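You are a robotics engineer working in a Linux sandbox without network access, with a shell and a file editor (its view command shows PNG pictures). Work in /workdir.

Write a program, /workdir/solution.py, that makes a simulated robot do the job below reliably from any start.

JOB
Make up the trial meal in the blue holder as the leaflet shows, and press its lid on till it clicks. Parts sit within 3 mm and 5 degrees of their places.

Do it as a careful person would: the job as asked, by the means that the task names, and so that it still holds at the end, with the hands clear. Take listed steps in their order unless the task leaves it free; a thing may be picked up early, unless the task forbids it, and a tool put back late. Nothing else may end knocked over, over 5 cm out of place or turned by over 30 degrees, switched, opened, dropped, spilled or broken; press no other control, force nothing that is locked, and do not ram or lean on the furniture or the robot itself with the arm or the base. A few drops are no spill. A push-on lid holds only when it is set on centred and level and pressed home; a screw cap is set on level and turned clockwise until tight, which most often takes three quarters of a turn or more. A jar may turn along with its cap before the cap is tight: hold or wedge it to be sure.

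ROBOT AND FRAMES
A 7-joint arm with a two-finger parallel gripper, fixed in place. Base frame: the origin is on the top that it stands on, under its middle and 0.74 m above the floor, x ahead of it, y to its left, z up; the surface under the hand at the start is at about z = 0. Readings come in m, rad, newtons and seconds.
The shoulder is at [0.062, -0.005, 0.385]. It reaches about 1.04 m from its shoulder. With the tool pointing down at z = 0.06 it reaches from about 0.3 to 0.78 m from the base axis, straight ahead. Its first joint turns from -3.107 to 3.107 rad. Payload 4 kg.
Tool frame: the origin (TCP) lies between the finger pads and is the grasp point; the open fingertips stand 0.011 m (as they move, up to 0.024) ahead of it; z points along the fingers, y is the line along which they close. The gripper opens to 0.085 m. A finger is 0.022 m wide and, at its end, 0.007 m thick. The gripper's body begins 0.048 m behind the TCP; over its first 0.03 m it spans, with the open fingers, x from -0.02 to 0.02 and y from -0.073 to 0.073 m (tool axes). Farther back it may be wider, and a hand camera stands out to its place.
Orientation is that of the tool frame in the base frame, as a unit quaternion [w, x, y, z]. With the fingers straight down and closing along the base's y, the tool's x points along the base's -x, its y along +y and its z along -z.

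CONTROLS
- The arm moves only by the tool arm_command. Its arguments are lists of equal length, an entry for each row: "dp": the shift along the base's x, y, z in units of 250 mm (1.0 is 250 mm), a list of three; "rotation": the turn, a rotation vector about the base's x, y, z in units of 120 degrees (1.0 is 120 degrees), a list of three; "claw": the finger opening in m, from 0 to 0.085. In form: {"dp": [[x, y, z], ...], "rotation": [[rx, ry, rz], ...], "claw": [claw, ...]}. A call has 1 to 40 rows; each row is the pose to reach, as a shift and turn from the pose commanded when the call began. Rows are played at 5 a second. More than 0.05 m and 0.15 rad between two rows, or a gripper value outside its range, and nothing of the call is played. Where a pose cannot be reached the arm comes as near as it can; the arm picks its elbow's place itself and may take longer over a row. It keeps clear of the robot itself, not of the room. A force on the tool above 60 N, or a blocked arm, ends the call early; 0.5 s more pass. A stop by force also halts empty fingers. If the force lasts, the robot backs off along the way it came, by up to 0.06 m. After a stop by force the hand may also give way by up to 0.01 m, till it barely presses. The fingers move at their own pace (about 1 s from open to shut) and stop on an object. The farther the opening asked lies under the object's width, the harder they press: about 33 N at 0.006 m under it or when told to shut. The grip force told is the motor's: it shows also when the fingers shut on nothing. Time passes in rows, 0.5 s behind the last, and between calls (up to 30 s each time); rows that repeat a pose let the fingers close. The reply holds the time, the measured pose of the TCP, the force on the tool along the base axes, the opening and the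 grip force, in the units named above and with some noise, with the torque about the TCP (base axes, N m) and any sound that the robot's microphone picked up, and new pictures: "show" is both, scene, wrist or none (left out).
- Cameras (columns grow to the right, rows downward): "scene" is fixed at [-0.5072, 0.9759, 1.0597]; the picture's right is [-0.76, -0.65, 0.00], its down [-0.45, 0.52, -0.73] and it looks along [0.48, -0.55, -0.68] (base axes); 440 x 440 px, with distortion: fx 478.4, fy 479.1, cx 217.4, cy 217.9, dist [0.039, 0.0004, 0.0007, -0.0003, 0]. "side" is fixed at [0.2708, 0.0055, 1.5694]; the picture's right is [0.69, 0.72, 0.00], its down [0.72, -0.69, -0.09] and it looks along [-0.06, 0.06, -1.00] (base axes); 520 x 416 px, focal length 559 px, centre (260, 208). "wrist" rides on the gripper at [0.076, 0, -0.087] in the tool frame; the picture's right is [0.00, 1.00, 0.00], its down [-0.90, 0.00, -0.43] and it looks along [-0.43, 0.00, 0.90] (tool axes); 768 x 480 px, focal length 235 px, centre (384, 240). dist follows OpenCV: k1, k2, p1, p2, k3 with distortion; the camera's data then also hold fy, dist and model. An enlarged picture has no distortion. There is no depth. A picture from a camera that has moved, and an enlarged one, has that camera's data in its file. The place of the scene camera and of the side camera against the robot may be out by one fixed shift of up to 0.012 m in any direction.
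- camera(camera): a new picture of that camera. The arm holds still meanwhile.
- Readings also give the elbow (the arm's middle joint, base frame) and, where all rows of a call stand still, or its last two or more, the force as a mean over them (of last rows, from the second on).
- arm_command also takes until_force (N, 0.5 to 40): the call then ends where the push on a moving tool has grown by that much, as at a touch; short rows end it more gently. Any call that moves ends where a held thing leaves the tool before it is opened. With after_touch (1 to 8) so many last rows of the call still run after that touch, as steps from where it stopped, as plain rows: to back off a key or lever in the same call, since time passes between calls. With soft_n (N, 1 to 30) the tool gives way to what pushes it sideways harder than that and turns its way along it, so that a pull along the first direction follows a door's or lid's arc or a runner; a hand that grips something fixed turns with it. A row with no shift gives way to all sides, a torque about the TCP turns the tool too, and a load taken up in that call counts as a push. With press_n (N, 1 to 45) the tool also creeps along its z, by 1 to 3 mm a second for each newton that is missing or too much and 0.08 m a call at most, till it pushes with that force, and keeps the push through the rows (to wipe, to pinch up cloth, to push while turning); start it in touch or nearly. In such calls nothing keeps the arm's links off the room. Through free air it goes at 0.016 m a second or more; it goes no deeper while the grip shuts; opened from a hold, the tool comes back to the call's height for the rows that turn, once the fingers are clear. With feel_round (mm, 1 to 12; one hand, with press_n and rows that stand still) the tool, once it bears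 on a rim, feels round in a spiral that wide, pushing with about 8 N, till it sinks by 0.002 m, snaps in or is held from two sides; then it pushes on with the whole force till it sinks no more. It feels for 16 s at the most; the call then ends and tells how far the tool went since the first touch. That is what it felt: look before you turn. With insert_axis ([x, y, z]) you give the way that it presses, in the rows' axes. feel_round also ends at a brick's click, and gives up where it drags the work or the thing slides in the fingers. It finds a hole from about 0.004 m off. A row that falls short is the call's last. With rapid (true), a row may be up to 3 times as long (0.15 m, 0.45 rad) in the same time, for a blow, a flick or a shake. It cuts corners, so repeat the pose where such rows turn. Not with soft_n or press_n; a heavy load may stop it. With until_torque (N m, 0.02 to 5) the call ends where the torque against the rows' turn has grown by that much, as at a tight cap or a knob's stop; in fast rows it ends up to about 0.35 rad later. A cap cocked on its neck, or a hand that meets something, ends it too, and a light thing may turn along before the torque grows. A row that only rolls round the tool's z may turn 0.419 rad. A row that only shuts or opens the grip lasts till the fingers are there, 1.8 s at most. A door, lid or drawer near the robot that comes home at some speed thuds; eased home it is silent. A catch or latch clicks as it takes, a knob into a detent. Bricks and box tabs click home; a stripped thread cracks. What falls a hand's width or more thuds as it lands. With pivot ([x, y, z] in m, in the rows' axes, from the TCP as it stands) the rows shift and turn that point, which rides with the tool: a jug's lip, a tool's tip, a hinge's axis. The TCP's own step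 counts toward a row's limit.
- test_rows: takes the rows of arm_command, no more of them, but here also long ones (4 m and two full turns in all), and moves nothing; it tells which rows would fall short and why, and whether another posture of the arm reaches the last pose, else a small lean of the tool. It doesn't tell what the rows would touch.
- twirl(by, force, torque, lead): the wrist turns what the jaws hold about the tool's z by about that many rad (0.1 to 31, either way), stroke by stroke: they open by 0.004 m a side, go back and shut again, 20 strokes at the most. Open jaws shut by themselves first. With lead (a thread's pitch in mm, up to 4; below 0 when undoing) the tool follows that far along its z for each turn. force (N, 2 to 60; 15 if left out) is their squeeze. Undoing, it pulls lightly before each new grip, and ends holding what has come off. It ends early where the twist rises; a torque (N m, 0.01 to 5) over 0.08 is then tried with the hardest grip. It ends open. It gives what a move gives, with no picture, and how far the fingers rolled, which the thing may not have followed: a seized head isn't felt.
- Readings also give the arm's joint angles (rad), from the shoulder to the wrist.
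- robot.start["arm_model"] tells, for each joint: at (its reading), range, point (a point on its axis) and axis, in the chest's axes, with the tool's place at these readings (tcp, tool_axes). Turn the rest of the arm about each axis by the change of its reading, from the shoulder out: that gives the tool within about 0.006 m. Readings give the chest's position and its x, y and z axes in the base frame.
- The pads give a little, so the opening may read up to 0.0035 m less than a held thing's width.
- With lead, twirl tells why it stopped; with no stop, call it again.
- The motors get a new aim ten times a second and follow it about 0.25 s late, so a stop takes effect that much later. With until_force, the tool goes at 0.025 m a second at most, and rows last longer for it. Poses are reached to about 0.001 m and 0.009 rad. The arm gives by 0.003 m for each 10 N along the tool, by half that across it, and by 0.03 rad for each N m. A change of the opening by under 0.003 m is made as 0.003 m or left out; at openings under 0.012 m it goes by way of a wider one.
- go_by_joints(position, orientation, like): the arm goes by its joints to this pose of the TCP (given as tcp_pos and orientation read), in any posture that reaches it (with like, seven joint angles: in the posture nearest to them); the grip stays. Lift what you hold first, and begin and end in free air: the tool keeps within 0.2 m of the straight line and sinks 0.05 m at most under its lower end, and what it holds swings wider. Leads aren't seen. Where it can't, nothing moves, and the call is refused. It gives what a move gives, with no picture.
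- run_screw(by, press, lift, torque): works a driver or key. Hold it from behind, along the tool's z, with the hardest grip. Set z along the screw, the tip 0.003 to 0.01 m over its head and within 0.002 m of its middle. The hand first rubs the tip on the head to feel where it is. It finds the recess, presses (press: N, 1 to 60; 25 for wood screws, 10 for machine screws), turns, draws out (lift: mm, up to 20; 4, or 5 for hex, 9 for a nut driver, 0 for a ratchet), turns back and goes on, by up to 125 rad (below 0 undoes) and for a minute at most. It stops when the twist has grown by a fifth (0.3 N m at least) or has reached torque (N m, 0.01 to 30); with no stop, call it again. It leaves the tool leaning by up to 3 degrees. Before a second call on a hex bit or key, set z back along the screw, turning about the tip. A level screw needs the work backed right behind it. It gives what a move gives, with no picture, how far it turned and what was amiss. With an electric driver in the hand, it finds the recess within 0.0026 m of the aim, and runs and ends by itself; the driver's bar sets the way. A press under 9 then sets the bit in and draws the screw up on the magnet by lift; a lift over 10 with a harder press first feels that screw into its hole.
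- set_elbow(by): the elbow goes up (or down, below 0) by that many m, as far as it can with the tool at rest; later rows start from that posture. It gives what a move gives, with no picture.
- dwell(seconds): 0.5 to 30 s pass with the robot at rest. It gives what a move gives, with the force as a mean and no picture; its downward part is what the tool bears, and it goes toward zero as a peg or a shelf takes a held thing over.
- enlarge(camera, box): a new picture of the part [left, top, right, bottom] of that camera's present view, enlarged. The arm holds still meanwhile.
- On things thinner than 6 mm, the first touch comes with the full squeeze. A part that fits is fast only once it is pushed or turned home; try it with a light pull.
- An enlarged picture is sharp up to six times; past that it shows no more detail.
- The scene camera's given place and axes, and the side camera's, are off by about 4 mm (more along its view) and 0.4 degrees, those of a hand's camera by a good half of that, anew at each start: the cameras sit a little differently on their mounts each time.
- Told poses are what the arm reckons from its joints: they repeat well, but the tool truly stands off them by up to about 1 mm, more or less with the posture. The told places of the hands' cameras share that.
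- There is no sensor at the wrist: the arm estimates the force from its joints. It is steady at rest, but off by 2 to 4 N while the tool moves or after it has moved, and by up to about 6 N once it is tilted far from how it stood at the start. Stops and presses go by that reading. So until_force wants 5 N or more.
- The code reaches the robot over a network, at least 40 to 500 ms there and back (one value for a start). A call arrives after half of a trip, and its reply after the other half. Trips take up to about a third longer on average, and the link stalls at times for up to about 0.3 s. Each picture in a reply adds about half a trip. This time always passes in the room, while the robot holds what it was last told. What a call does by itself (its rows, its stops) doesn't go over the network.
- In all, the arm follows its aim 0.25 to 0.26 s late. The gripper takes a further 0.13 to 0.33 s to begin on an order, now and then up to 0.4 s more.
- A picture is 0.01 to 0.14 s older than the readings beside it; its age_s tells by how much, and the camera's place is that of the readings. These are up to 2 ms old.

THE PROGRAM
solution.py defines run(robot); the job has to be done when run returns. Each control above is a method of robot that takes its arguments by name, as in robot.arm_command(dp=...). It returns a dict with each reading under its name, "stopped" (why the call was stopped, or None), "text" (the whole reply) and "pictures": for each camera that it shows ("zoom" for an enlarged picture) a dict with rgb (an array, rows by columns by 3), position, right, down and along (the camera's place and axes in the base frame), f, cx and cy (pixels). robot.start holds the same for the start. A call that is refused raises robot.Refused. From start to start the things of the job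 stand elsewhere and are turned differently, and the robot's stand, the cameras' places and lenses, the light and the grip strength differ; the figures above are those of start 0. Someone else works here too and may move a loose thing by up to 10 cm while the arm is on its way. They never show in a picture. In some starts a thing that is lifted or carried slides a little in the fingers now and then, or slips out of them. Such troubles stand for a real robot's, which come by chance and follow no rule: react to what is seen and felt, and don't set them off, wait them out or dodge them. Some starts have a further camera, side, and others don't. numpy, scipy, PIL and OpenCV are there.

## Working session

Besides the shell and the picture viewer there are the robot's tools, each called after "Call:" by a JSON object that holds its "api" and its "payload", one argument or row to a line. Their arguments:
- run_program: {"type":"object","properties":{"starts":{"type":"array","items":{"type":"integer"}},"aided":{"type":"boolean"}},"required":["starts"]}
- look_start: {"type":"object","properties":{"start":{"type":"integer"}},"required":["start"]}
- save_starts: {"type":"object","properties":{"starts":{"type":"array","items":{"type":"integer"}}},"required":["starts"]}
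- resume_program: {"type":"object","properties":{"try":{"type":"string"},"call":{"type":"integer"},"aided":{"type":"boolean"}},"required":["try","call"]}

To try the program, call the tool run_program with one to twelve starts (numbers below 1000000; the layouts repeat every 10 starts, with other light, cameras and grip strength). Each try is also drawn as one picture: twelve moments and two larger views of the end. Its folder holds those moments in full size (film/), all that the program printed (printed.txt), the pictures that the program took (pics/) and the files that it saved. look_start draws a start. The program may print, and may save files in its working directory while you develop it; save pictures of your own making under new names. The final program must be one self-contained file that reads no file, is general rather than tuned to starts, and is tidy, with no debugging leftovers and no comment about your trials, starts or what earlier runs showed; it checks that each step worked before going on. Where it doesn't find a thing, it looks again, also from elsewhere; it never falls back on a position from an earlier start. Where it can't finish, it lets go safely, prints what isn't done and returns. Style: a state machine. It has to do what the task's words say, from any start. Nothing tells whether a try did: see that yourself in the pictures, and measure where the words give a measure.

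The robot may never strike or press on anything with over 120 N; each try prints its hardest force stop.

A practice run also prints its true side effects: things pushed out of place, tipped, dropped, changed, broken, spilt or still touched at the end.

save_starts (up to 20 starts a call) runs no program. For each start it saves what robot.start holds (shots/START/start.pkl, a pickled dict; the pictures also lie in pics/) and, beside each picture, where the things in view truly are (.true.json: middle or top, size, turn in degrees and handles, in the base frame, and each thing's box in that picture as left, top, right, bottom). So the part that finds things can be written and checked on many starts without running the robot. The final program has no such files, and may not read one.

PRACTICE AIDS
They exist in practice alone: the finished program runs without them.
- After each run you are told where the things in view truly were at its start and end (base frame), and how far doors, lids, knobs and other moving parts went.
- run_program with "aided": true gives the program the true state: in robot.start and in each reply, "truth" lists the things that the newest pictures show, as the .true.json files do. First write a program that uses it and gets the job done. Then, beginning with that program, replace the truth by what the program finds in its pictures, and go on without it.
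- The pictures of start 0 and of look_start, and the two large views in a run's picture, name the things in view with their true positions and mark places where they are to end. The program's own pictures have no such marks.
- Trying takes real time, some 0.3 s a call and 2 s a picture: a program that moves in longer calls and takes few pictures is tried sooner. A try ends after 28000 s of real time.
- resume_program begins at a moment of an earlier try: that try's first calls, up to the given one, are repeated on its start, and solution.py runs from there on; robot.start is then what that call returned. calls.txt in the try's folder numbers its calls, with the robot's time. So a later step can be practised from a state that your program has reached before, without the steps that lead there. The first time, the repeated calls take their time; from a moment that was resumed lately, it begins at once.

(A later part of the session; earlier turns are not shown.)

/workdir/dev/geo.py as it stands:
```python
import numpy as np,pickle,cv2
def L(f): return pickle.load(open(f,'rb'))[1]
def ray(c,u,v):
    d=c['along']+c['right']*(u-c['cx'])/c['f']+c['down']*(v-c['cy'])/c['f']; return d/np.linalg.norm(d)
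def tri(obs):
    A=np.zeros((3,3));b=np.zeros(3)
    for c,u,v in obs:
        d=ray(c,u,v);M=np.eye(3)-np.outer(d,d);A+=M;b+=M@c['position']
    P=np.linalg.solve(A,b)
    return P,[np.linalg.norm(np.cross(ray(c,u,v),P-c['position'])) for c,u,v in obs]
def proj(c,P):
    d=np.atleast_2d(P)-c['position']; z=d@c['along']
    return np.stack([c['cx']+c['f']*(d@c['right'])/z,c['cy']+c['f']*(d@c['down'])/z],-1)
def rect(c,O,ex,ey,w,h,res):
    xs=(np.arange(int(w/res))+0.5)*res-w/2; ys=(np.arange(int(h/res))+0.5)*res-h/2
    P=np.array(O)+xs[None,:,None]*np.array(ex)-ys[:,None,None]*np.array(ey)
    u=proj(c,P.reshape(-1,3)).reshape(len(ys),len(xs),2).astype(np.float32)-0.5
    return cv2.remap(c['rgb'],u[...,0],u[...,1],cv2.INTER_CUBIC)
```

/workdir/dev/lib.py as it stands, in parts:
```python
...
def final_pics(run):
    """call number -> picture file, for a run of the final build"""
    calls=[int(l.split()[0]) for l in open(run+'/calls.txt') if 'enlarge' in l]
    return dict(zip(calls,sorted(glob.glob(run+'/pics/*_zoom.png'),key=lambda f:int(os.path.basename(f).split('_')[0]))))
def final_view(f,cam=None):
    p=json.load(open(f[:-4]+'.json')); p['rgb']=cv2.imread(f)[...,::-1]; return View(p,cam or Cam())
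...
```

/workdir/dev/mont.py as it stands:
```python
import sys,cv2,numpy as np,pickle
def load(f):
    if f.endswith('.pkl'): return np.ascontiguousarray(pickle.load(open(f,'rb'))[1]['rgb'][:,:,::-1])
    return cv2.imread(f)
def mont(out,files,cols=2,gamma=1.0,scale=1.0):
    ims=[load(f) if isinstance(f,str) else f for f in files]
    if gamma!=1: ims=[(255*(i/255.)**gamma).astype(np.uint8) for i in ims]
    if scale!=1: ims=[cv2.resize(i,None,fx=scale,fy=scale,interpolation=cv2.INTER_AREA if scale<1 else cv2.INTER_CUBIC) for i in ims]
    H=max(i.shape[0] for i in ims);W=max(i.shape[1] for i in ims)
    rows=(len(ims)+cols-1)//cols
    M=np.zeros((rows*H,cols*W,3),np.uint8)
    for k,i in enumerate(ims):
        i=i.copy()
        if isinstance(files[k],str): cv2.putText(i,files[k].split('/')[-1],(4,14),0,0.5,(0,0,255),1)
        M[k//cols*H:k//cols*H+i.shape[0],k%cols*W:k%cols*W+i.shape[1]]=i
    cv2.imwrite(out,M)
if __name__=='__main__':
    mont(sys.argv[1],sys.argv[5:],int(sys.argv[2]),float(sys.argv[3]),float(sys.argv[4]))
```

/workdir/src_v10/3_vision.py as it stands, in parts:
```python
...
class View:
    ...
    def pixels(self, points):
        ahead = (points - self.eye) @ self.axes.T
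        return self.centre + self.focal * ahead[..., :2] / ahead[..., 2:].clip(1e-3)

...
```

Call:
{"api": "run_program", "payload": {
  "starts": [89,90,91,92,93,94,95,96,97,98,99,200]
}}

```text
start 89: the program ran to its end; ended at 974 s after 477 calls; force stops 0; side effects: none; picture: runs/069_start89/film.png
truly, at the start (base frame, m): four-part tray middle [0.583, 0.169, 0.019], turned 134.0 degrees; frozen meatball middle [0.323, 0.288, 0.015], turned 148.0 degrees; frozen meatball middle [0.815, 0.319, 0.015], turned -123.0 degrees; frozen meatball middle [0.358, 0.19, 0.015], turned -64.0 degrees; frozen meatball middle [0.651, 0.271, 0.025], turned 128.0 degrees; frozen meatball middle [0.544, 0.372, 0.015], turned -83.0 degrees; frozen meatball middle [0.721, 0.228, 0.025], turned 137.0 degrees; gravy pellet middle [0.008, -0.362, 0.01], turned 80.0 degrees; gravy pellet middle [0.334, -0.333, 0.01], turned -104.0 degrees; gravy pellet middle [0.045, -0.243, 0.02], turned -10.0 degrees; rice portion middle [0.24, -0.457, 0.012], turned 137.0 degrees; rice portion middle [0.072, -0.16, 0.022], turned -71.0 degrees; pea portion middle [0.123, -0.335, 0.021], turned -46.0 degrees; pea portion middle [0.167, -0.306, 0.021], turned -137.0 degrees; pea portion middle [0.125, -0.421, 0.011], turned -138.0 degrees; clear lid middle [0.261, -0.171, 0.013], turned -45.0 degrees
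truly, at the end (base frame, m): four-part tray middle [0.381, 0.043, 0.027], turned -135.0 degrees; frozen meatball middle [0.395, 0.05, 0.027], turned 109.0 degrees; frozen meatball middle [0.443, 0.098, 0.027], turned -107.0 degrees; frozen meatball middle [0.419, 0.074, 0.027], turned -96.0 degrees; frozen meatball middle [0.42, 0.027, 0.027], turned 61.0 degrees; frozen meatball middle [0.442, 0.049, 0.027], turned -93.0 degrees; frozen meatball middle [0.467, 0.073, 0.027], turned 64.0 degrees; gravy pellet middle [0.367, 0.079, 0.021], turned 144.0 degrees; gravy pellet middle [0.39, 0.103, 0.021], turned -90.0 degrees; gravy pellet middle [0.413, 0.126, 0.021], turned 36.0 degrees; rice portion middle [0.379, 0.001, 0.024], turned -177.0 degrees; rice portion middle [0.34, 0.039, 0.024], turned -12.0 degrees; pea portion middle [0.35, -0.039, 0.023], turned 100.0 degrees; pea portion middle [0.299, 0.011, 0.023], turned 15.0 degrees; pea portion middle [0.325, -0.015, 0.023], turned -7.0 degrees; clear lid middle [0.381, 0.043, 0.052], turned 45.0 degrees
The meal is made up and closed.

start 90: the program ran to its end; ended at 1057 s after 517 calls; force stops 0; side effects: none; picture: runs/069_start90/film.png
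truly, at the start (base frame, m): four-part tray middle [0.199, 0.423, 0.019], turned 1.0 degrees; frozen meatball middle [0.106, 0.678, 0.025], turned 57.0 degrees; frozen meatball middle [0.127, 0.619, 0.025], turned 115.0 degrees; frozen meatball middle [0.354, 0.442, 0.015], turned -57.0 degrees; frozen meatball middle [0.418, 0.423, 0.015], turned 11.0 degrees; frozen meatball middle [0.011, 0.453, 0.015], turned 4.0 degrees; frozen meatball middle [0.509, 0.543, 0.015], turned -48.0 degrees; gravy pellet middle [0.472, -0.136, 0.01], turned -159.0 degrees; gravy pellet middle [0.43, -0.189, 0.01], turned 180.0 degrees; gravy pellet middle [0.313, -0.138, 0.02], turned 14.0 degrees; rice portion middle [0.341, -0.268, 0.02], turned -29.0 degrees; rice portion middle [0.057, -0.2, 0.012], turned -4.0 degrees; pea portion middle [0.173, -0.313, 0.011], turned 148.0 degrees; pea portion middle [0.455, -0.242, 0.011], turned -39.0 degrees; pea portion middle [0.222, -0.198, 0.021], turned 121.0 degrees; clear lid middle [0.3, -0.02, 0.013], turned 0.0 degrees
truly, at the end (base frame, m): four-part tray middle [0.24, 0.201, 0.027], turned -90.0 degrees; frozen meatball middle [0.279, 0.282, 0.027], turned -36.0 degrees; frozen meatball middle [0.278, 0.217, 0.027], turned 27.0 degrees; frozen meatball middle [0.245, 0.249, 0.027], turned -62.0 degrees; frozen meatball middle [0.279, 0.249, 0.027], turned 52.0 degrees; frozen meatball middle [0.244, 0.216, 0.027], turned -40.0 degrees; frozen meatball middle [0.245, 0.283, 0.027], turned -4.0 degrees; gravy pellet middle [0.204, 0.25, 0.021], turned -143.0 degrees; gravy pellet middle [0.205, 0.216, 0.021], turned -167.0 degrees; gravy pellet middle [0.205, 0.282, 0.021], turned 45.0 degrees; rice portion middle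 [0.267, 0.169, 0.024], turned 102.0 degrees; rice portion middle [0.213, 0.17, 0.024], turned 85.0 degrees; pea portion middle [0.277, 0.12, 0.023], turned -41.0 degrees; pea portion middle [0.24, 0.119, 0.023], turned 68.0 degrees; pea portion middle [0.204, 0.12, 0.023], turned -106.0 degrees; clear lid middle [0.24, 0.201, 0.052], turned 90.0 degrees
looking for the meatball
The meal is made up and closed.

start 91: the program ran to its end; ended at 1084 s after 525 calls; force stops 0; side effects: none; picture: runs/069_start91/film.png
truly, at the start (base frame, m): four-part tray middle [0.499, 0.113, 0.019], turned 131.0 degrees; frozen meatball middle [0.518, 0.391, 0.015], turned 164.0 degrees; frozen meatball middle [0.632, 0.415, 0.015], turned -58.0 degrees; frozen meatball middle [0.436, -0.095, 0.015], turned 149.0 degrees; frozen meatball middle [0.345, 0.327, 0.015], turned -50.0 degrees; frozen meatball middle [0.655, 0.18, 0.025], turned -169.0 degrees; frozen meatball middle [0.738, 0.276, 0.015], turned 110.0 degrees; gravy pellet middle [0.222, -0.364, 0.01], turned -102.0 degrees; gravy pellet middle [-0.03, -0.325, 0.02], turned 156.0 degrees; gravy pellet middle [0.078, -0.385, 0.02], turned -144.0 degrees; rice portion middle [0.089, -0.509, 0.012], turned -91.0 degrees; rice portion middle [0.014, -0.243, 0.022], turned -68.0 degrees; pea portion middle [0.162, -0.474, 0.011], turned -19.0 degrees; pea portion middle [-0.121, -0.205, 0.011], turned -177.0 degrees; pea portion middle [-0.096, -0.3, 0.011], turned -17.0 degrees; clear lid middle [0.162, -0.205, 0.013], turned -45.0 degrees
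truly, at the end (base frame, m): four-part tray middle [0.311, -0.029, 0.027], turned -135.0 degrees; frozen meatball middle [0.373, -0.021, 0.027], turned 154.0 degrees; frozen meatball middle [0.395, 0.001, 0.027], turned -153.0 degrees; frozen meatball middle [0.348, 0.003, 0.027], turned 165.0 degrees; frozen meatball middle [0.324, -0.021, 0.027], turned -97.0 degrees; frozen meatball middle [0.348, -0.045, 0.027], turned 135.0 degrees; frozen meatball middle [0.372, 0.026, 0.027], turned 141.0 degrees; gravy pellet middle [0.32, 0.031, 0.021], turned -72.0 degrees; gravy pellet middle [0.343, 0.054, 0.021], turned -144.0 degrees; gravy pellet middle [0.297, 0.007, 0.021], turned -84.0 degrees; rice portion middle [0.308, -0.071, 0.024], turned -61.0 degrees; rice portion middle [0.27, -0.032, 0.024], turned -10.0 degrees; pea portion middle [0.254, -0.086, 0.023], turned 80.0 degrees; pea portion middle [0.229, -0.06, 0.023], turned 0.0 degrees; pea portion middle [0.281, -0.112, 0.023], turned 160.0 degrees; clear lid middle [0.311, -0.029, 0.052], turned 45.0 degrees
fetch_food: the fingers did not shut on a pea portion
The meal is made up and closed.

start 92: the program ran to its end; ended at 1127 s after 560 calls; force stops 0; side effects: none; picture: runs/069_start92/film.png
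truly, at the start (base frame, m): four-part tray middle [0.286, 0.446, 0.019], turned 178.0 degrees; frozen meatball middle [0.232, 0.649, 0.025], turned 173.0 degrees; frozen meatball middle [0.016, 0.365, 0.015], turned 79.0 degrees; frozen meatball middle [0.292, 0.761, 0.015], turned 179.0 degrees; frozen meatball middle [0.385, 0.564, 0.025], turned -144.0 degrees; frozen meatball middle [0.069, 0.685, 0.015], turned -170.0 degrees; frozen meatball middle [0.098, 0.362, 0.015], turned -135.0 degrees; gravy pellet middle [0.391, -0.15, 0.02], turned 131.0 degrees; gravy pellet middle [0.242, -0.145, 0.02], turned 177.0 degrees; gravy pellet middle [0.49, -0.171, 0.01], turned 18.0 degrees; rice portion middle [0.39, -0.252, 0.022], turned -135.0 degrees; rice portion middle [0.182, -0.162, 0.022], turned -23.0 degrees; pea portion middle [0.206, -0.347, 0.011], turned 173.0 degrees; pea portion middle [0.066, -0.181, 0.011], turned 144.0 degrees; pea portion middle [0.25, -0.289, 0.011], turned 35.0 degrees; clear lid middle [0.292, -0.039, 0.013], turned -3.0 degrees
truly, at the end (base frame, m): four-part tray middle [0.239, 0.2, 0.027], turned -90.0 degrees; frozen meatball middle [0.278, 0.215, 0.027], turned 100.0 degrees; frozen meatball middle [0.243, 0.215, 0.027], turned 36.0 degrees; frozen meatball middle [0.243, 0.282, 0.027], turned -164.0 degrees; frozen meatball middle [0.278, 0.248, 0.027], turned -126.0 degrees; frozen meatball middle [0.277, 0.282, 0.027], turned 108.0 degrees; frozen meatball middle [0.244, 0.249, 0.027], turned -176.0 degrees; gravy pellet middle [0.203, 0.215, 0.021], turned 161.0 degrees; gravy pellet middle [0.204, 0.282, 0.021], turned -156.0 degrees; gravy pellet middle [0.204, 0.249, 0.021], turned 46.0 degrees; rice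 portion middle [0.267, 0.168, 0.024], turned -119.0 degrees; rice portion middle [0.212, 0.17, 0.024], turned 50.0 degrees; pea portion middle [0.24, 0.12, 0.023], turned -55.0 degrees; pea portion middle [0.204, 0.12, 0.023], turned -52.0 degrees; pea portion middle [0.277, 0.12, 0.023], turned 171.0 degrees; clear lid middle [0.239, 0.2, 0.052], turned 90.0 degrees
fetch_food: the fingers did not shut on a meatball
The meal is made up and closed.

start 93: the program ran to its end; ended at 1085 s after 515 calls; force stops 0; side effects: none; picture: runs/069_start93/film.png
truly, at the start (base frame, m): four-part tray middle [0.314, 0.426, 0.019], turned -178.0 degrees; frozen meatball middle [0.362, 0.616, 0.025], turned -109.0 degrees; frozen meatball middle [0.328, 0.565, 0.025], turned 165.0 degrees; frozen meatball middle [0.164, 0.724, 0.015], turned 70.0 degrees; frozen meatball middle [0.383, 0.554, 0.025], turned -142.0 degrees; frozen meatball middle [0.537, 0.52, 0.015], turned 56.0 degrees; frozen meatball middle [0.273, 0.711, 0.015], turned -142.0 degrees; gravy pellet middle [0.164, -0.224, 0.02], turned 167.0 degrees; gravy pellet middle [0.408, -0.165, 0.01], turned -128.0 degrees; gravy pellet middle [0.46, -0.281, 0.01], turned -118.0 degrees; rice portion middle [0.233, -0.158, 0.022], turned -144.0 degrees; rice portion middle [0.052, -0.25, 0.022], turned 5.0 degrees; pea portion middle [0.18, -0.308, 0.016], turned -177.0 degrees; pea portion middle [0.364, 0.157, 0.011], turned 157.0 degrees; pea portion middle [0.236, 0.238, 0.019], turned 0.0 degrees; clear lid middle [0.305, -0.032, 0.013], turned -1.0 degrees
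truly, at the end (base frame, m): four-part tray middle [0.239, 0.201, 0.027], turned -90.0 degrees; frozen meatball middle [0.277, 0.216, 0.027], turned -171.0 degrees; frozen meatball middle [0.244, 0.216, 0.027], turned 130.0 degrees; frozen meatball middle [0.244, 0.282, 0.027], turned 70.0 degrees; frozen meatball middle [0.277, 0.25, 0.027], turned -127.0 degrees; frozen meatball middle [0.278, 0.282, 0.027], turned -37.0 degrees; frozen meatball middle [0.243, 0.248, 0.027], turned 51.0 degrees; gravy pellet middle [0.204, 0.282, 0.021], turned -133.0 degrees; gravy pellet middle [0.204, 0.215, 0.021], turned -100.0 degrees; gravy pellet middle [0.203, 0.249, 0.021], turned -74.0 degrees; rice portion middle [0.213, 0.169, 0.024], turned -86.0 degrees; rice portion middle [0.267, 0.169, 0.024], turned 80.0 degrees; pea portion middle [0.24, 0.119, 0.023], turned -28.0 degrees; pea portion middle [0.203, 0.12, 0.023], turned -162.0 degrees; pea portion middle [0.276, 0.12, 0.023], turned -8.0 degrees; clear lid middle [0.239, 0.201, 0.052], turned 90.0 degrees
looking for the meatball
The meal is made up and closed.

start 94: the program ran to its end; ended at 1128 s after 524 calls; force stops 0; side effects: none; picture: runs/069_start94/film.png
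truly, at the start (base frame, m): four-part tray middle [0.327, 0.353, 0.019], turned -177.0 degrees; frozen meatball middle [0.079, 0.238, 0.015], turned -180.0 degrees; frozen meatball middle [-0.002, 0.465, 0.015], turned 32.0 degrees; frozen meatball middle [0.342, 0.703, 0.015], turned 86.0 degrees; frozen meatball middle [0.455, 0.595, 0.015], turned 158.0 degrees; frozen meatball middle [0.13, 0.362, 0.015], turned 72.0 degrees; frozen meatball middle [0.055, 0.509, 0.015], turned 114.0 degrees; gravy pellet middle [0.21, -0.288, 0.02], turned 18.0 degrees; gravy pellet middle [0.236, -0.379, 0.01], turned -77.0 degrees; gravy pellet middle [0.257, -0.271, 0.02], turned 89.0 degrees; rice portion middle [0.516, -0.226, 0.012], turned -51.0 degrees; rice portion middle [0.195, -0.212, 0.022], turned -124.0 degrees; pea portion middle [0.326, -0.371, 0.011], turned 70.0 degrees; pea portion middle [0.342, -0.264, 0.021], turned -51.0 degrees; pea portion middle [0.387, 0.051, 0.011], turned 107.0 degrees; clear lid middle [0.293, -0.075, 0.013], turned -6.0 degrees
truly, at the end (base frame, m): four-part tray middle [0.24, 0.151, 0.027], turned -90.0 degrees; frozen meatball middle [0.278, 0.166, 0.027], turned 90.0 degrees; frozen meatball middle [0.243, 0.166, 0.027], turned -14.0 degrees; frozen meatball middle [0.244, 0.233, 0.027], turned 120.0 degrees; frozen meatball middle [0.278, 0.232, 0.027], turned 106.0 degrees; frozen meatball middle [0.277, 0.2, 0.027], turned -126.0 degrees; frozen meatball middle [0.244, 0.2, 0.027], turned 70.0 degrees; gravy pellet middle [0.204, 0.232, 0.021], turned 59.0 degrees; gravy pellet middle [0.203, 0.2, 0.021], turned 6.0 degrees; gravy pellet middle [0.204, 0.167, 0.021], turned 149.0 degrees; rice portion middle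 [0.266, 0.119, 0.024], turned -35.0 degrees; rice portion middle [0.212, 0.119, 0.024], turned -48.0 degrees; pea portion middle [0.24, 0.07, 0.023], turned -172.0 degrees; pea portion middle [0.276, 0.07, 0.023], turned 64.0 degrees; pea portion middle [0.203, 0.07, 0.023], turned -156.0 degrees; clear lid middle [0.24, 0.151, 0.052], turned 90.0 degrees
fetch_food: a gravy pellet is not where it was
The meal is made up and closed.

start 95: the program ran to its end; ended at 1282 s after 502 calls; force stops 0; side effects: none; picture: runs/069_start95/film.png
truly, at the start (base frame, m): four-part tray middle [0.493, 0.236, 0.019], turned 137.0 degrees; frozen meatball middle [0.761, 0.24, 0.025], turned 92.0 degrees; frozen meatball middle [0.656, 0.497, 0.015], turned 178.0 degrees; frozen meatball middle [0.665, 0.032, 0.015], turned 150.0 degrees; frozen meatball middle [0.738, 0.437, 0.015], turned -96.0 degrees; frozen meatball middle [0.772, 0.148, 0.014], turned 38.0 degrees; frozen meatball middle [0.468, 0.501, 0.015], turned -179.0 degrees; gravy pellet middle [0.114, -0.439, 0.01], turned 74.0 degrees; gravy pellet middle [0.07, -0.247, 0.02], turned -65.0 degrees; gravy pellet middle [0.092, -0.304, 0.02], turned 136.0 degrees; rice portion middle [0.244, -0.448, 0.012], turned 53.0 degrees; rice portion middle [0.112, -0.203, 0.022], turned -42.0 degrees; pea portion middle [0.411, -0.149, 0.011], turned -42.0 degrees; pea portion middle [0.315, -0.399, 0.011], turned 86.0 degrees; clear lid middle [0.264, -0.168, 0.013], turned -46.0 degrees; leaflet middle [0.554, -0.258, 0.133], turned -146.0 degrees
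truly, at the end (base frame, m): four-part tray middle [0.382, 0.043, 0.027], turned -135.0 degrees; frozen meatball middle [0.395, 0.051, 0.027], turned -164.0 degrees; frozen meatball middle [0.442, 0.099, 0.027], turned 160.0 degrees; frozen meatball middle [0.419, 0.075, 0.027], turned 147.0 degrees; frozen meatball middle [0.466, 0.075, 0.027], turned -166.0 degrees; frozen meatball middle [0.421, 0.028, 0.026], turned -23.0 degrees; frozen meatball middle [0.443, 0.052, 0.027], turned -170.0 degrees; gravy pellet middle [0.39, 0.103, 0.021], turned -179.0 degrees; gravy pellet middle [0.413, 0.126, 0.021], turned -18.0 degrees; gravy pellet middle [0.366, 0.079, 0.021], turned 180.0 degrees; rice portion middle [0.379, 0.002, 0.024], turned 97.0 degrees; rice portion middle [0.341, 0.039, 0.024], turned -11.0 degrees; pea portion middle [0.351, -0.04, 0.023], turned 34.0 degrees; pea portion middle [0.299, 0.011, 0.023], turned -136.0 degrees; pea portion middle [0.325, -0.014, 0.023], turned -124.0 degrees; clear lid middle [0.382, 0.043, 0.052], turned 45.0 degrees
fetch_food: the fingers did not shut on a meatball
The meal is made up and closed.

start 96: the program ran to its end; ended at 1169 s after 598 calls; force stops 0; side effects: none; picture: runs/069_start96/film.png
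truly, at the start (base frame, m): four-part tray middle [0.517, 0.199, 0.019], turned 134.0 degrees; frozen meatball middle [0.742, 0.204, 0.025], turned -42.0 degrees; frozen meatball middle [0.455, 0.395, 0.015], turned 60.0 degrees; frozen meatball middle [0.624, 0.404, 0.025], turned -93.0 degrees; frozen meatball middle [0.626, 0.274, 0.025], turned -157.0 degrees; frozen meatball middle [0.788, 0.401, 0.015], turned -121.0 degrees; frozen meatball middle [0.677, 0.139, 0.015], turned -107.0 degrees; gravy pellet middle [0.229, -0.425, 0.01], turned 157.0 degrees; gravy pellet middle [0.186, -0.35, 0.02], turned -18.0 degrees; gravy pellet middle [0.29, -0.401, 0.01], turned 82.0 degrees; rice portion middle [-0.015, -0.309, 0.012], turned -82.0 degrees; rice portion middle [0.077, -0.159, 0.022], turned -65.0 degrees; pea portion middle [0.044, -0.242, 0.021], turned 39.0 degrees; pea portion middle [0.436, -0.097, 0.011], turned 23.0 degrees; pea portion middle [0.233, -0.302, 0.021], turned 70.0 degrees; clear lid middle [0.287, -0.164, 0.013], turned -39.0 degrees
truly, at the end (base frame, m): four-part tray middle [0.383, 0.043, 0.027], turned -135.0 degrees; frozen meatball middle [0.468, 0.073, 0.027], turned -103.0 degrees; frozen meatball middle [0.396, 0.051, 0.027], turned 14.0 degrees; frozen meatball middle [0.42, 0.027, 0.027], turned -168.0 degrees; frozen meatball middle [0.443, 0.051, 0.027], turned -135.0 degrees; frozen meatball middle [0.444, 0.098, 0.026], turned -93.0 degrees; frozen meatball middle [0.419, 0.075, 0.027], turned -121.0 degrees; gravy pellet middle [0.392, 0.103, 0.021], turned -174.0 degrees; gravy pellet middle [0.415, 0.126, 0.021], turned 16.0 degrees; gravy pellet middle [0.367, 0.08, 0.021], turned 91.0 degrees; rice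 portion middle [0.38, 0.002, 0.024], turned 1.0 degrees; rice portion middle [0.341, 0.04, 0.024], turned -5.0 degrees; pea portion middle [0.299, 0.013, 0.023], turned 155.0 degrees; pea portion middle [0.325, -0.013, 0.023], turned 83.0 degrees; pea portion middle [0.351, -0.039, 0.023], turned 178.0 degrees; clear lid middle [0.383, 0.043, 0.052], turned 45.0 degrees
place_food: stopped in row 6: the held thing left the tool; the commanded pose is now the measured one
fetch_food: stopped in row 6: the held thing left the tool; the commanded pose is now the measured one
The meal is made up and closed.

start 97: the program ran to its end; ended at 1072 s after 483 calls; force stops 0; side effects: none; picture: runs/069_start97/film.png
truly, at the start (base frame, m): four-part tray middle [0.506, 0.099, 0.019], turned 131.0 degrees; frozen meatball middle [0.669, 0.188, 0.025], turned -25.0 degrees; frozen meatball middle [0.334, 0.177, 0.015], turned -89.0 degrees; frozen meatball middle [0.656, 0.408, 0.015], turned 153.0 degrees; frozen meatball middle [0.591, 0.198, 0.025], turned -88.0 degrees; frozen meatball middle [0.697, 0.338, 0.015], turned -96.0 degrees; frozen meatball middle [0.728, -0.046, 0.015], turned -5.0 degrees; gravy pellet middle [-0.097, -0.152, 0.01], turned -111.0 degrees; gravy pellet middle [0.172, -0.371, 0.02], turned 22.0 degrees; gravy pellet middle [0.043, -0.253, 0.02], turned -145.0 degrees; rice portion middle [0.253, -0.497, 0.012], turned -90.0 degrees; rice portion middle [0.176, -0.554, 0.012], turned 14.0 degrees; pea portion middle [0.299, -0.388, 0.011], turned -165.0 degrees; pea portion middle [0.195, -0.452, 0.011], turned 112.0 degrees; pea portion middle [-0.085, -0.407, 0.011], turned -160.0 degrees; clear lid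 middle [0.176, -0.212, 0.013], turned -43.0 degrees
truly, at the end (base frame, m): four-part tray middle [0.312, -0.028, 0.027], turned -135.0 degrees; frozen meatball middle [0.373, -0.021, 0.027], turned -9.0 degrees; frozen meatball middle [0.349, 0.004, 0.027], turned -116.0 degrees; frozen meatball middle [0.396, 0.003, 0.027], turned 64.0 degrees; frozen meatball middle [0.325, -0.02, 0.027], turned -117.0 degrees; frozen meatball middle [0.372, 0.027, 0.027], turned -83.0 degrees; frozen meatball middle [0.35, -0.043, 0.027], turned -93.0 degrees; gravy pellet middle [0.344, 0.055, 0.021], turned -37.0 degrees; gravy pellet middle [0.321, 0.031, 0.021], turned 55.0 degrees; gravy pellet middle [0.297, 0.008, 0.021], turned -85.0 degrees; rice portion middle [0.31, -0.07, 0.024], turned -43.0 degrees; rice portion middle [0.271, -0.031, 0.024], turned 44.0 degrees; pea portion middle [0.256, -0.085, 0.023], turned -60.0 degrees; pea portion middle [0.231, -0.059, 0.023], turned -131.0 degrees; pea portion middle [0.283, -0.111, 0.023], turned -28.0 degrees; clear lid middle [0.312, -0.028, 0.052], turned 45.0 degrees
fetch_food: a meatball is not where it was
The meal is made up and closed.

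start 98: the program ran to its end; ended at 953 s after 466 calls; force stops 0; side effects: none; picture: runs/069_start98/film.png
truly, at the start (base frame, m): four-part tray middle [0.28, 0.376, 0.019], turned -179.0 degrees; frozen meatball middle [0.506, 0.662, 0.015], turned -156.0 degrees; frozen meatball middle [0.503, 0.465, 0.015], turned -142.0 degrees; frozen meatball middle [0.411, 0.486, 0.025], turned -13.0 degrees; frozen meatball middle [0.251, 0.509, 0.025], turned 50.0 degrees; frozen meatball middle [0.076, 0.288, 0.015], turned -37.0 degrees; frozen meatball middle [0.193, 0.528, 0.015], turned -118.0 degrees; gravy pellet middle [0.342, -0.349, 0.01], turned 150.0 degrees; gravy pellet middle [0.248, -0.335, 0.01], turned -173.0 degrees; gravy pellet middle [0.249, -0.27, 0.02], turned -14.0 degrees; rice portion middle [0.458, -0.302, 0.012], turned -170.0 degrees; rice portion middle [0.114, -0.345, 0.012], turned -52.0 degrees; pea portion middle [0.275, -0.21, 0.021], turned 53.0 degrees; pea portion middle [0.509, -0.164, 0.011], turned 55.0 degrees; pea portion middle [0.382, 0.126, 0.011], turned -133.0 degrees; clear lid middle [0.29, -0.067, 0.013], turned -4.0 degrees
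truly, at the end (base frame, m): four-part tray middle [0.24, 0.15, 0.027], turned -90.0 degrees; frozen meatball middle [0.245, 0.233, 0.027], turned 85.0 degrees; frozen meatball middle [0.278, 0.232, 0.027], turned 136.0 degrees; frozen meatball middle [0.278, 0.199, 0.027], turned 18.0 degrees; frozen meatball middle [0.244, 0.199, 0.027], turned 18.0 degrees; frozen meatball middle [0.278, 0.165, 0.027], turned -126.0 degrees; frozen meatball middle [0.244, 0.165, 0.027], turned -170.0 degrees; gravy pellet middle [0.205, 0.199, 0.021], turned -139.0 degrees; gravy pellet middle [0.204, 0.165, 0.021], turned -102.0 degrees; gravy pellet middle [0.205, 0.231, 0.021], turned 26.0 degrees; rice portion middle [0.268, 0.119, 0.024], turned -156.0 degrees; rice portion middle [0.213, 0.119, 0.024], turned 50.0 degrees; pea portion middle [0.204, 0.07, 0.023], turned 151.0 degrees; pea portion middle [0.24, 0.07, 0.023], turned 147.0 degrees; pea portion middle [0.277, 0.069, 0.023], turned -107.0 degrees; clear lid middle [0.24, 0.15, 0.052], turned 90.0 degrees
fetch_food: the fingers did not shut on a meatball
The meal is made up and closed.

start 99: the program ran to its end; ended at 1115 s after 466 calls; force stops 0; side effects: none; picture: runs/069_start99/film.png
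truly, at the start (base frame, m): four-part tray middle [0.583, 0.169, 0.019], turned 134.0 degrees; frozen meatball middle [0.323, 0.288, 0.015], turned 148.0 degrees; frozen meatball middle [0.815, 0.319, 0.015], turned -123.0 degrees; frozen meatball middle [0.358, 0.19, 0.015], turned -64.0 degrees; frozen meatball middle [0.651, 0.271, 0.025], turned 128.0 degrees; frozen meatball middle [0.544, 0.372, 0.015], turned -83.0 degrees; frozen meatball middle [0.721, 0.228, 0.025], turned 137.0 degrees; gravy pellet middle [0.008, -0.362, 0.01], turned 80.0 degrees; gravy pellet middle [0.334, -0.333, 0.01], turned -104.0 degrees; gravy pellet middle [0.045, -0.243, 0.02], turned -10.0 degrees; rice portion middle [0.24, -0.457, 0.012], turned 137.0 degrees; rice portion middle [0.072, -0.16, 0.022], turned -71.0 degrees; pea portion middle [0.123, -0.335, 0.021], turned -46.0 degrees; pea portion middle [0.167, -0.306, 0.021], turned -137.0 degrees; pea portion middle [0.125, -0.421, 0.011], turned -138.0 degrees; clear lid middle [0.261, -0.171, 0.013], turned -45.0 degrees
truly, at the end (base frame, m): four-part tray middle [0.381, 0.042, 0.027], turned -135.0 degrees; frozen meatball middle [0.395, 0.05, 0.027], turned 107.0 degrees; frozen meatball middle [0.441, 0.098, 0.027], turned -107.0 degrees; frozen meatball middle [0.418, 0.073, 0.027], turned -97.0 degrees; frozen meatball middle [0.42, 0.026, 0.027], turned 62.0 degrees; frozen meatball middle [0.444, 0.05, 0.027], turned -60.0 degrees; frozen meatball middle [0.467, 0.073, 0.027], turned 68.0 degrees; gravy pellet middle [0.366, 0.079, 0.021], turned 144.0 degrees; gravy pellet middle [0.39, 0.102, 0.021], turned -90.0 degrees; gravy pellet middle [0.414, 0.124, 0.021], turned 36.0 degrees; rice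 portion middle [0.379, 0.0, 0.024], turned 153.0 degrees; rice portion middle [0.34, 0.038, 0.024], turned -12.0 degrees; pea portion middle [0.352, -0.041, 0.023], turned 96.0 degrees; pea portion middle [0.299, 0.01, 0.023], turned 18.0 degrees; pea portion middle [0.324, -0.016, 0.023], turned 48.0 degrees; clear lid middle [0.381, 0.042, 0.052], turned 45.0 degrees
The meal is made up and closed.

start 200: the program ran to its end; ended at 1275 s after 633 calls; force stops 0; side effects: none; picture: runs/069_start200/film.png
truly, at the start (base frame, m): four-part tray middle [0.199, 0.423, 0.019], turned 1.0 degrees; frozen meatball middle [0.106, 0.678, 0.025], turned 57.0 degrees; frozen meatball middle [0.127, 0.619, 0.025], turned 115.0 degrees; frozen meatball middle [0.354, 0.442, 0.015], turned -57.0 degrees; frozen meatball middle [0.418, 0.423, 0.015], turned 11.0 degrees; frozen meatball middle [0.011, 0.453, 0.015], turned 4.0 degrees; frozen meatball middle [0.508, 0.543, 0.015], turned -48.0 degrees; gravy pellet middle [0.472, -0.136, 0.01], turned -159.0 degrees; gravy pellet middle [0.43, -0.189, 0.01], turned -180.0 degrees; gravy pellet middle [0.313, -0.138, 0.02], turned 14.0 degrees; rice portion middle [0.342, -0.268, 0.02], turned -29.0 degrees; rice portion middle [0.057, -0.2, 0.012], turned -4.0 degrees; pea portion middle [0.174, -0.313, 0.011], turned 148.0 degrees; pea portion middle [0.456, -0.242, 0.011], turned -39.0 degrees; pea portion middle [0.222, -0.198, 0.021], turned 122.0 degrees; clear lid middle [0.3, -0.02, 0.013], turned 0.0 degrees
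truly, at the end (base frame, m): four-part tray middle [0.24, 0.2, 0.027], turned -90.0 degrees; frozen meatball middle [0.277, 0.282, 0.027], turned -37.0 degrees; frozen meatball middle [0.278, 0.216, 0.027], turned 29.0 degrees; frozen meatball middle [0.243, 0.249, 0.027], turned -68.0 degrees; frozen meatball middle [0.277, 0.249, 0.027], turned 54.0 degrees; frozen meatball middle [0.244, 0.216, 0.027], turned -40.0 degrees; frozen meatball middle [0.243, 0.282, 0.027], turned -4.0 degrees; gravy pellet middle [0.204, 0.249, 0.021], turned -143.0 degrees; gravy pellet middle [0.204, 0.215, 0.021], turned -153.0 degrees; gravy pellet middle [0.204, 0.281, 0.021], turned 43.0 degrees; rice portion middle [0.267, 0.169, 0.024], turned 12.0 degrees; rice portion middle [0.213, 0.17, 0.024], turned 85.0 degrees; pea portion middle [0.277, 0.119, 0.023], turned -64.0 degrees; pea portion middle [0.239, 0.12, 0.023], turned 69.0 degrees; pea portion middle [0.204, 0.119, 0.023], turned -113.0 degrees; clear lid middle [0.24, 0.2, 0.052], turned 90.0 degrees
fetch_tray: the fingers met something on their way down
fetch_food: stopped in row 6: the held thing left the tool; the commanded pose is now the measured one
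The meal is made up and closed.
```

```bash
cd /workdir && python3 dev/judge.py <<E
89|381 43 27 -135|395 50 27 443 98 27 419 74 27 420 27 27 442 49 27 467 73 27 367 79 21 390 103 21 413 126 21 379 1 24 340 39 24 350 -39 23 299 11 23 325 -15 23|381 43 52 45
90|240 201 27 -90|279 282 27 278 217 27 245 249 27 279 249 27 244 216 27 245 283 27 204 250 21 205 216 21 205 282 21 267 169 24 213 170 24 277 120 23 240 119 23 204 120 23|240 201 52 90
91|311 -29 27 -135|373 -21 27 395 1 27 348 3 27 324 -21 27 348 -45 27 372 26 27 320 31 21 343 54 21 297 7 21 308 -71 24 270 -32 24 254 -86 23 229 -60 23 281 -112 23|311 -29 52 45
92|239 200 27 -90|278 215 27 243 215 27 243 282 27 278 248 27 277 282 27 244 249 27 203 215 21 204 282 21 204 249 21 267 168 24 212 170 24 240 120 23 204 120 23 277 120 23|239 200 52 90
93|239 201 27 -90|277 216 27 244 216 27 244 282 27 277 250 27 278 282 27 243 248 27 204 282 21 204 215 21 203 249 21 213 169 24 267 169 24 240 119 23 203 120 23 276 120 23|239 201 52 90
94|240 151 27 -90|278 166 27 243 166 27 244 233 27 278 232 27 277 200 27 244 200 27 204 232 21 203 200 21 204 167 21 266 119 24 212 119 24 240 70 23 276 70 23 203 70 23|240 151 52 90
95|382 43 27 -135|395 51 27 442 99 27 419 75 27 466 75 27 421 28 26 443 52 27 390 103 21 413 126 21 366 79 21 379 2 24 341 39 24 351 -40 23 299 11 23 325 -14 23|382 43 52 45
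96|383 43 27 -135|468 73 27 396 51 27 420 27 27 443 51 27 444 98 26 419 75 27 392 103 21 415 126 21 367 80 21 380 2 24 341 40 24 299 13 23 325 -13 23 351 -39 23|383 43 52 45
97|312 -28 27 -135|373 -21 27 349 4 27 396 3 27 325 -20 27 372 27 27 350 -43 27 344 55 21 321 31 21 297 8 21 310 -70 24 271 -31 24 256 -85 23 231 -59 23 283 -111 23|312 -28 52 45
98|240 150 27 -90|245 233 27 278 232 27 278 199 27 244 199 27 278 165 27 244 165 27 205 199 21 204 165 21 205 231 21 268 119 24 213 119 24 204 70 23 240 70 23 277 69 23|240 150 52 90
99|381 42 27 -135|395 50 27 441 98 27 418 73 27 420 26 27 444 50 27 467 73 27 366 79 21 390 102 21 414 124 21 379 0 24 340 38 24 352 -41 23 299 10 23 324 -16 23|381 42 52 45
200|240 200 27 -90|277 282 27 278 216 27 243 249 27 277 249 27 244 216 27 243 282 27 204 249 21 204 215 21 204 281 21 267 169 24 213 170 24 277 119 23 239 120 23 204 119 23|240 200 52 90
E
```

```text
89 food vs tray 1.9 vs holder 1.8 heights ok True | tray 1.0 z 27.0 yaw 0.0 | lid 0.0 z 52.0 yaw 0.0
90 food vs tray 2.0 vs holder 1.3 heights ok True | tray 1.0 z 27.0 yaw 0.0 | lid 0.0 z 52.0 yaw 0.0
91 food vs tray 1.7 vs holder 2.3 heights ok True | tray 0.7 z 27.0 yaw 0.0 | lid 0.0 z 52.0 yaw 0.0
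92 food vs tray 1.7 vs holder 1.3 heights ok True | tray 1.0 z 27.0 yaw 0.0 | lid 0.0 z 52.0 yaw 0.0
93 food vs tray 2.2 vs holder 1.4 heights ok True | tray 1.4 z 27.0 yaw 0.0 | lid 0.0 z 52.0 yaw 0.0
94 food vs tray 1.6 vs holder 1.4 heights ok True | tray 1.0 z 27.0 yaw 0.0 | lid 0.0 z 52.0 yaw 0.0
95 food vs tray 1.9 vs holder 1.8 heights ok True | tray 0.6 z 27.0 yaw 0.0 | lid 0.0 z 52.0 yaw 0.0
96 food vs tray 2.0 vs holder 1.6 heights ok True | tray 1.3 z 27.0 yaw 0.0 | lid 0.0 z 52.0 yaw 0.0
97 food vs tray 2.0 vs holder 2.8 heights ok True | tray 0.9 z 27.0 yaw 0.0 | lid 0.0 z 52.0 yaw 0.0
98 food vs tray 1.6 vs holder 1.6 heights ok True | tray 0.0 z 27.0 yaw 0.0 | lid 0.0 z 52.0 yaw 0.0
99 food vs tray 2.0 vs holder 2.2 heights ok True | tray 0.9 z 27.0 yaw 0.0 | lid 0.0 z 52.0 yaw 0.0
200 food vs tray 1.3 vs holder 1.3 heights ok True | tray 0.0 z 27.0 yaw 0.0 | lid 0.0 z 52.0 yaw 0.0
```

View /workdir/runs/069_start200/film.png

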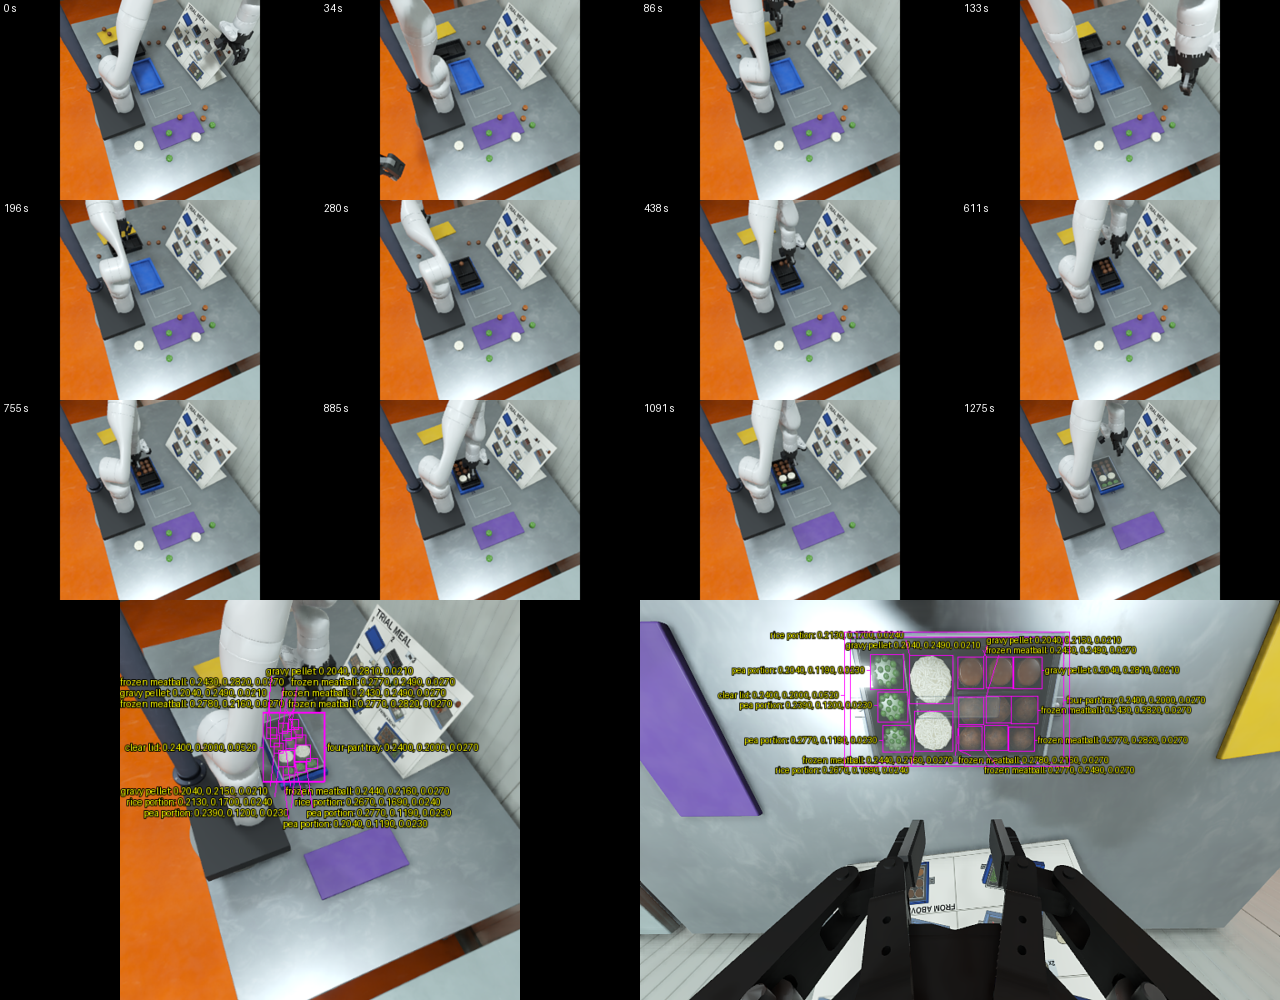

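```bash
cd /workdir && grep -n "def " dev/lib.py; cat dev/r72.py; sed -n 1,80p runs/069_start200/calls.txt | awk '{printf "%s:%s:%s ", $1,$2,substr($4,1,3)}'
```

```text
9:def truth_of(s):
15:def holder_of(s): h=HOLD[s%10]; return np.array([h[0],h[1],0,np.radians(h[2])])
17:    def __init__(s,shift=0,e=None): s.shift=shift; s.error=np.zeros(6) if e is None else e; s.white=np.ones(3,np.float32)
18:def gray(m,lo,hi): return cv2.cvtColor((np.nan_to_num((m-lo)/(hi-lo)).clip(0,1)*255).astype(np.uint8),cv2.COLOR_GRAY2BGR)
19:def draw(v,body,sig=None,reach=0.003,usable=None,gamma=0.8):
27:def loadp(f,error=None):
31:def metas(pattern):
34:def near(T,name,p):
38:def final_pics(run):
42:def final_view(f,cam=None):
44:def sheet(run,calls,cols=3,size=(520,330)):
50:def final_meta(run):
from lib import *
run='/workdir/runs/063_start72'; P=final_pics(run); K=list(P)
cam,m=final_meta(run); h=np.array(m['holder']); print(m)
sc=Scene(holder=h,leaflet=np.array(m['leaflet']),tray=np.array(m['tray']))
for k in (163,180,193,209,221):
    v=final_view(P[k],cam); tray,fit=fit_flat([v],FLAT_TRAY,sc.tray,(0.005,0.002)); sc.tray=tray
    C=find_contents([v],tray)
    for p in C:
        p.foot[2]=tray[2]+TRAY_FLOOR; p.foot=fit_piece([v],p,[(p.food.on_black,0.005),('colour',0.0025)]).foot
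    print(k,round(fit,2),local(tray[:3],h)*1000,[(p.food.name,np.round(local(p.foot,tray)[:2]*1000,1).tolist(),round(float(p.score),2)) for p in C])
sc.inside=C
for p in C: p.food=MEATBALL
for slot,p in sc.filling(MEATBALL): print(slot,p and apart(p.foot,slot),sc.has_room(Piece(MEATBALL,slot),slot,0.005))
for k0 in (0,K.index(84)):
    V=[final_view(P[k],cam) for k in K[k0:k0+11]]; print([round(v.eye[2],2) for v in V])
    table,plan=(Plan(V,raised(h,z),WORK_AREA,0.0025,sc.blinds()) for z in (0.005,0.024))
    print([(p.food.name,np.round(p.foot[:2],3).tolist(),round(float(p.score),3)) for p in find_pieces(plan,False)]); print('lid',find_lid(table,[h]),[(s.centre,s.half) for s in find_mats(table)])
1:2.1:arm 2:5.2:go_ 3:10.4:arm 4:13.8:arm 5:13.9:enl 6:17.3:go_ 7:19.9:arm 8:20.0:enl 9:22.7:arm 10:22.9:enl 11:25.6:arm 12:25.7:enl 13:28.4:arm 14:28.5:enl 15:31.2:go_ 16:34.1:arm 17:34.2:enl 18:37.8:go_ 19:40.4:arm 20:40.5:enl 21:43.7:arm 22:43.8:enl 23:46.9:arm 24:47.0:enl 25:50.0:go_ 26:52.7:arm 27:52.8:enl 28:55.3:arm 29:55.5:enl 30:61.8:arm 31:61.9:enl 32:67.4:arm 33:68.9:arm 34:69.0:enl 35:72.9:arm 36:73.0:enl 37:75.5:arm 38:75.6:enl 39:78.3:arm 40:86.4:arm 41:86.5:enl 42:89.3:arm 43:89.4:enl 44:95.0:arm 45:96.6:arm 46:96.7:enl 47:99.6:go_ 48:103.5:arm 49:103.6:enl 50:105.9:arm 51:107.9:arm 52:108.8:arm 53:110.2:arm 54:111.0:arm 55:112.4:arm 56:113.3:arm 57:113.4:enl 58:115.7:arm 59:117.3:arm 60:121.3:arm 61:121.5:enl 62:124.2:arm 63:124.3:enl 64:127.0:arm 65:127.1:enl 66:130.0:go_ 67:132.6:arm 68:132.7:enl 69:136.2:go_ 70:138.9:arm 71:139.0:enl 72:143.2:go_ 73:146.0:arm 74:146.1:enl 75:150.0:go_ 76:152.6:arm 77:152.7:enl 78:155.8:arm 79:155.9:enl 80:159.0:arm 
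```

```bash
cd /workdir/dev && sed -n 36,62p lib.py && python3 - <<'E'
from lib import *
run='/workdir/runs/069_start200'; P=final_pics(run); print(list(P)[:45])
E
```

```text
    return min(T,key=lambda t:apart(t['centre'],p)) if T else None
FOODS={f.name:f for f in RECIPE}
def final_pics(run):
    """call number -> picture file, for a run of the final build"""
    calls=[int(l.split()[0]) for l in open(run+'/calls.txt') if 'enlarge' in l]
    return dict(zip(calls,sorted(glob.glob(run+'/pics/*_zoom.png'),key=lambda f:int(os.path.basename(f).split('_')[0]))))
def final_view(f,cam=None):
    p=json.load(open(f[:-4]+'.json')); p['rgb']=cv2.imread(f)[...,::-1]; return View(p,cam or Cam())
def sheet(run,calls,cols=3,size=(520,330)):
    P=final_pics(run); ims=[]
    for n in calls:
        im=cv2.resize(cv2.imread(P[n]),size); cv2.putText(im,str(n),(5,25),0,0.9,(0,255,255),2); ims.append(im)
    ims+=[ims[0]*0]*(-len(ims)%cols)
    cv2.imwrite('/workdir/v/a.png',np.vstack([np.hstack(ims[i:i+cols]) for i in range(0,len(ims),cols)]))
def final_meta(run):
    s=int(run.split('start')[1]); P=final_pics(run); cam=Camera(pickle.load(open(f'/workdir/shots/{s}/start.pkl','rb')))
    V=[final_view(P[k],cam) for k in list(P)[:15]]; cam.white=white_of(V[:11]); h=holder_of(s); leaf=find_leaflet(V[:11],h)
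    h,fit=fit_holder(V[11:14],V[14],h)
    lid=find_lid(Plan(V[:11],raised(h,0.005),WORK_AREA,0.0025,Scene(leaflet=leaf).blinds()),[h])
    return cam,dict(shift=cam.shift.tolist(),error=cam.error.tolist(),white=cam.white.tolist(),holder=h.tolist(),tray=raised(h,HOLDER_FLOOR).tolist(),lid=lid.tolist(),leaflet=leaf.tolist(),width=0.035)
[5, 8, 10, 12, 14, 17, 20, 22, 24, 27, 29, 31, 34, 36, 38, 41, 43, 46, 49, 57, 61, 63, 65, 68, 71, 74, 77, 79, 81, 84, 86, 88, 90, 93, 96, 101, 111, 113, 115, 123, 128, 131, 133, 143, 145]
```

```bash
cd /workdir/dev && cat > r200.py <<'E'
from lib import *
run='/workdir/runs/069_start200'; P=final_pics(run)
# the same patch of the table, seen from above, before and after
ims=[]
for k in (49,57,61,63,96,101):
    v=final_view(P[k]); u=np.arange(-0.2,0.2,0.001)
    pts=np.stack(np.broadcast_arrays(0.2+u[None],0.42-u[:,None],0.03),-1); px=v.pixels(pts).astype(np.float32)
    im=cv2.remap(cv2.imread(P[k]),px,None,cv2.INTER_LINEAR); cv2.putText(im,str(k),(5,25),0,0.9,(0,255,255),2); cv2.drawMarker(im,(200,200),(0,0,255)); ims.append(im)
cv2.imwrite('/workdir/v/a.png',np.vstack([np.hstack(ims[:3]),np.hstack(ims[3:])]))
E
python3 r200.py
```

```text
(no output)
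```

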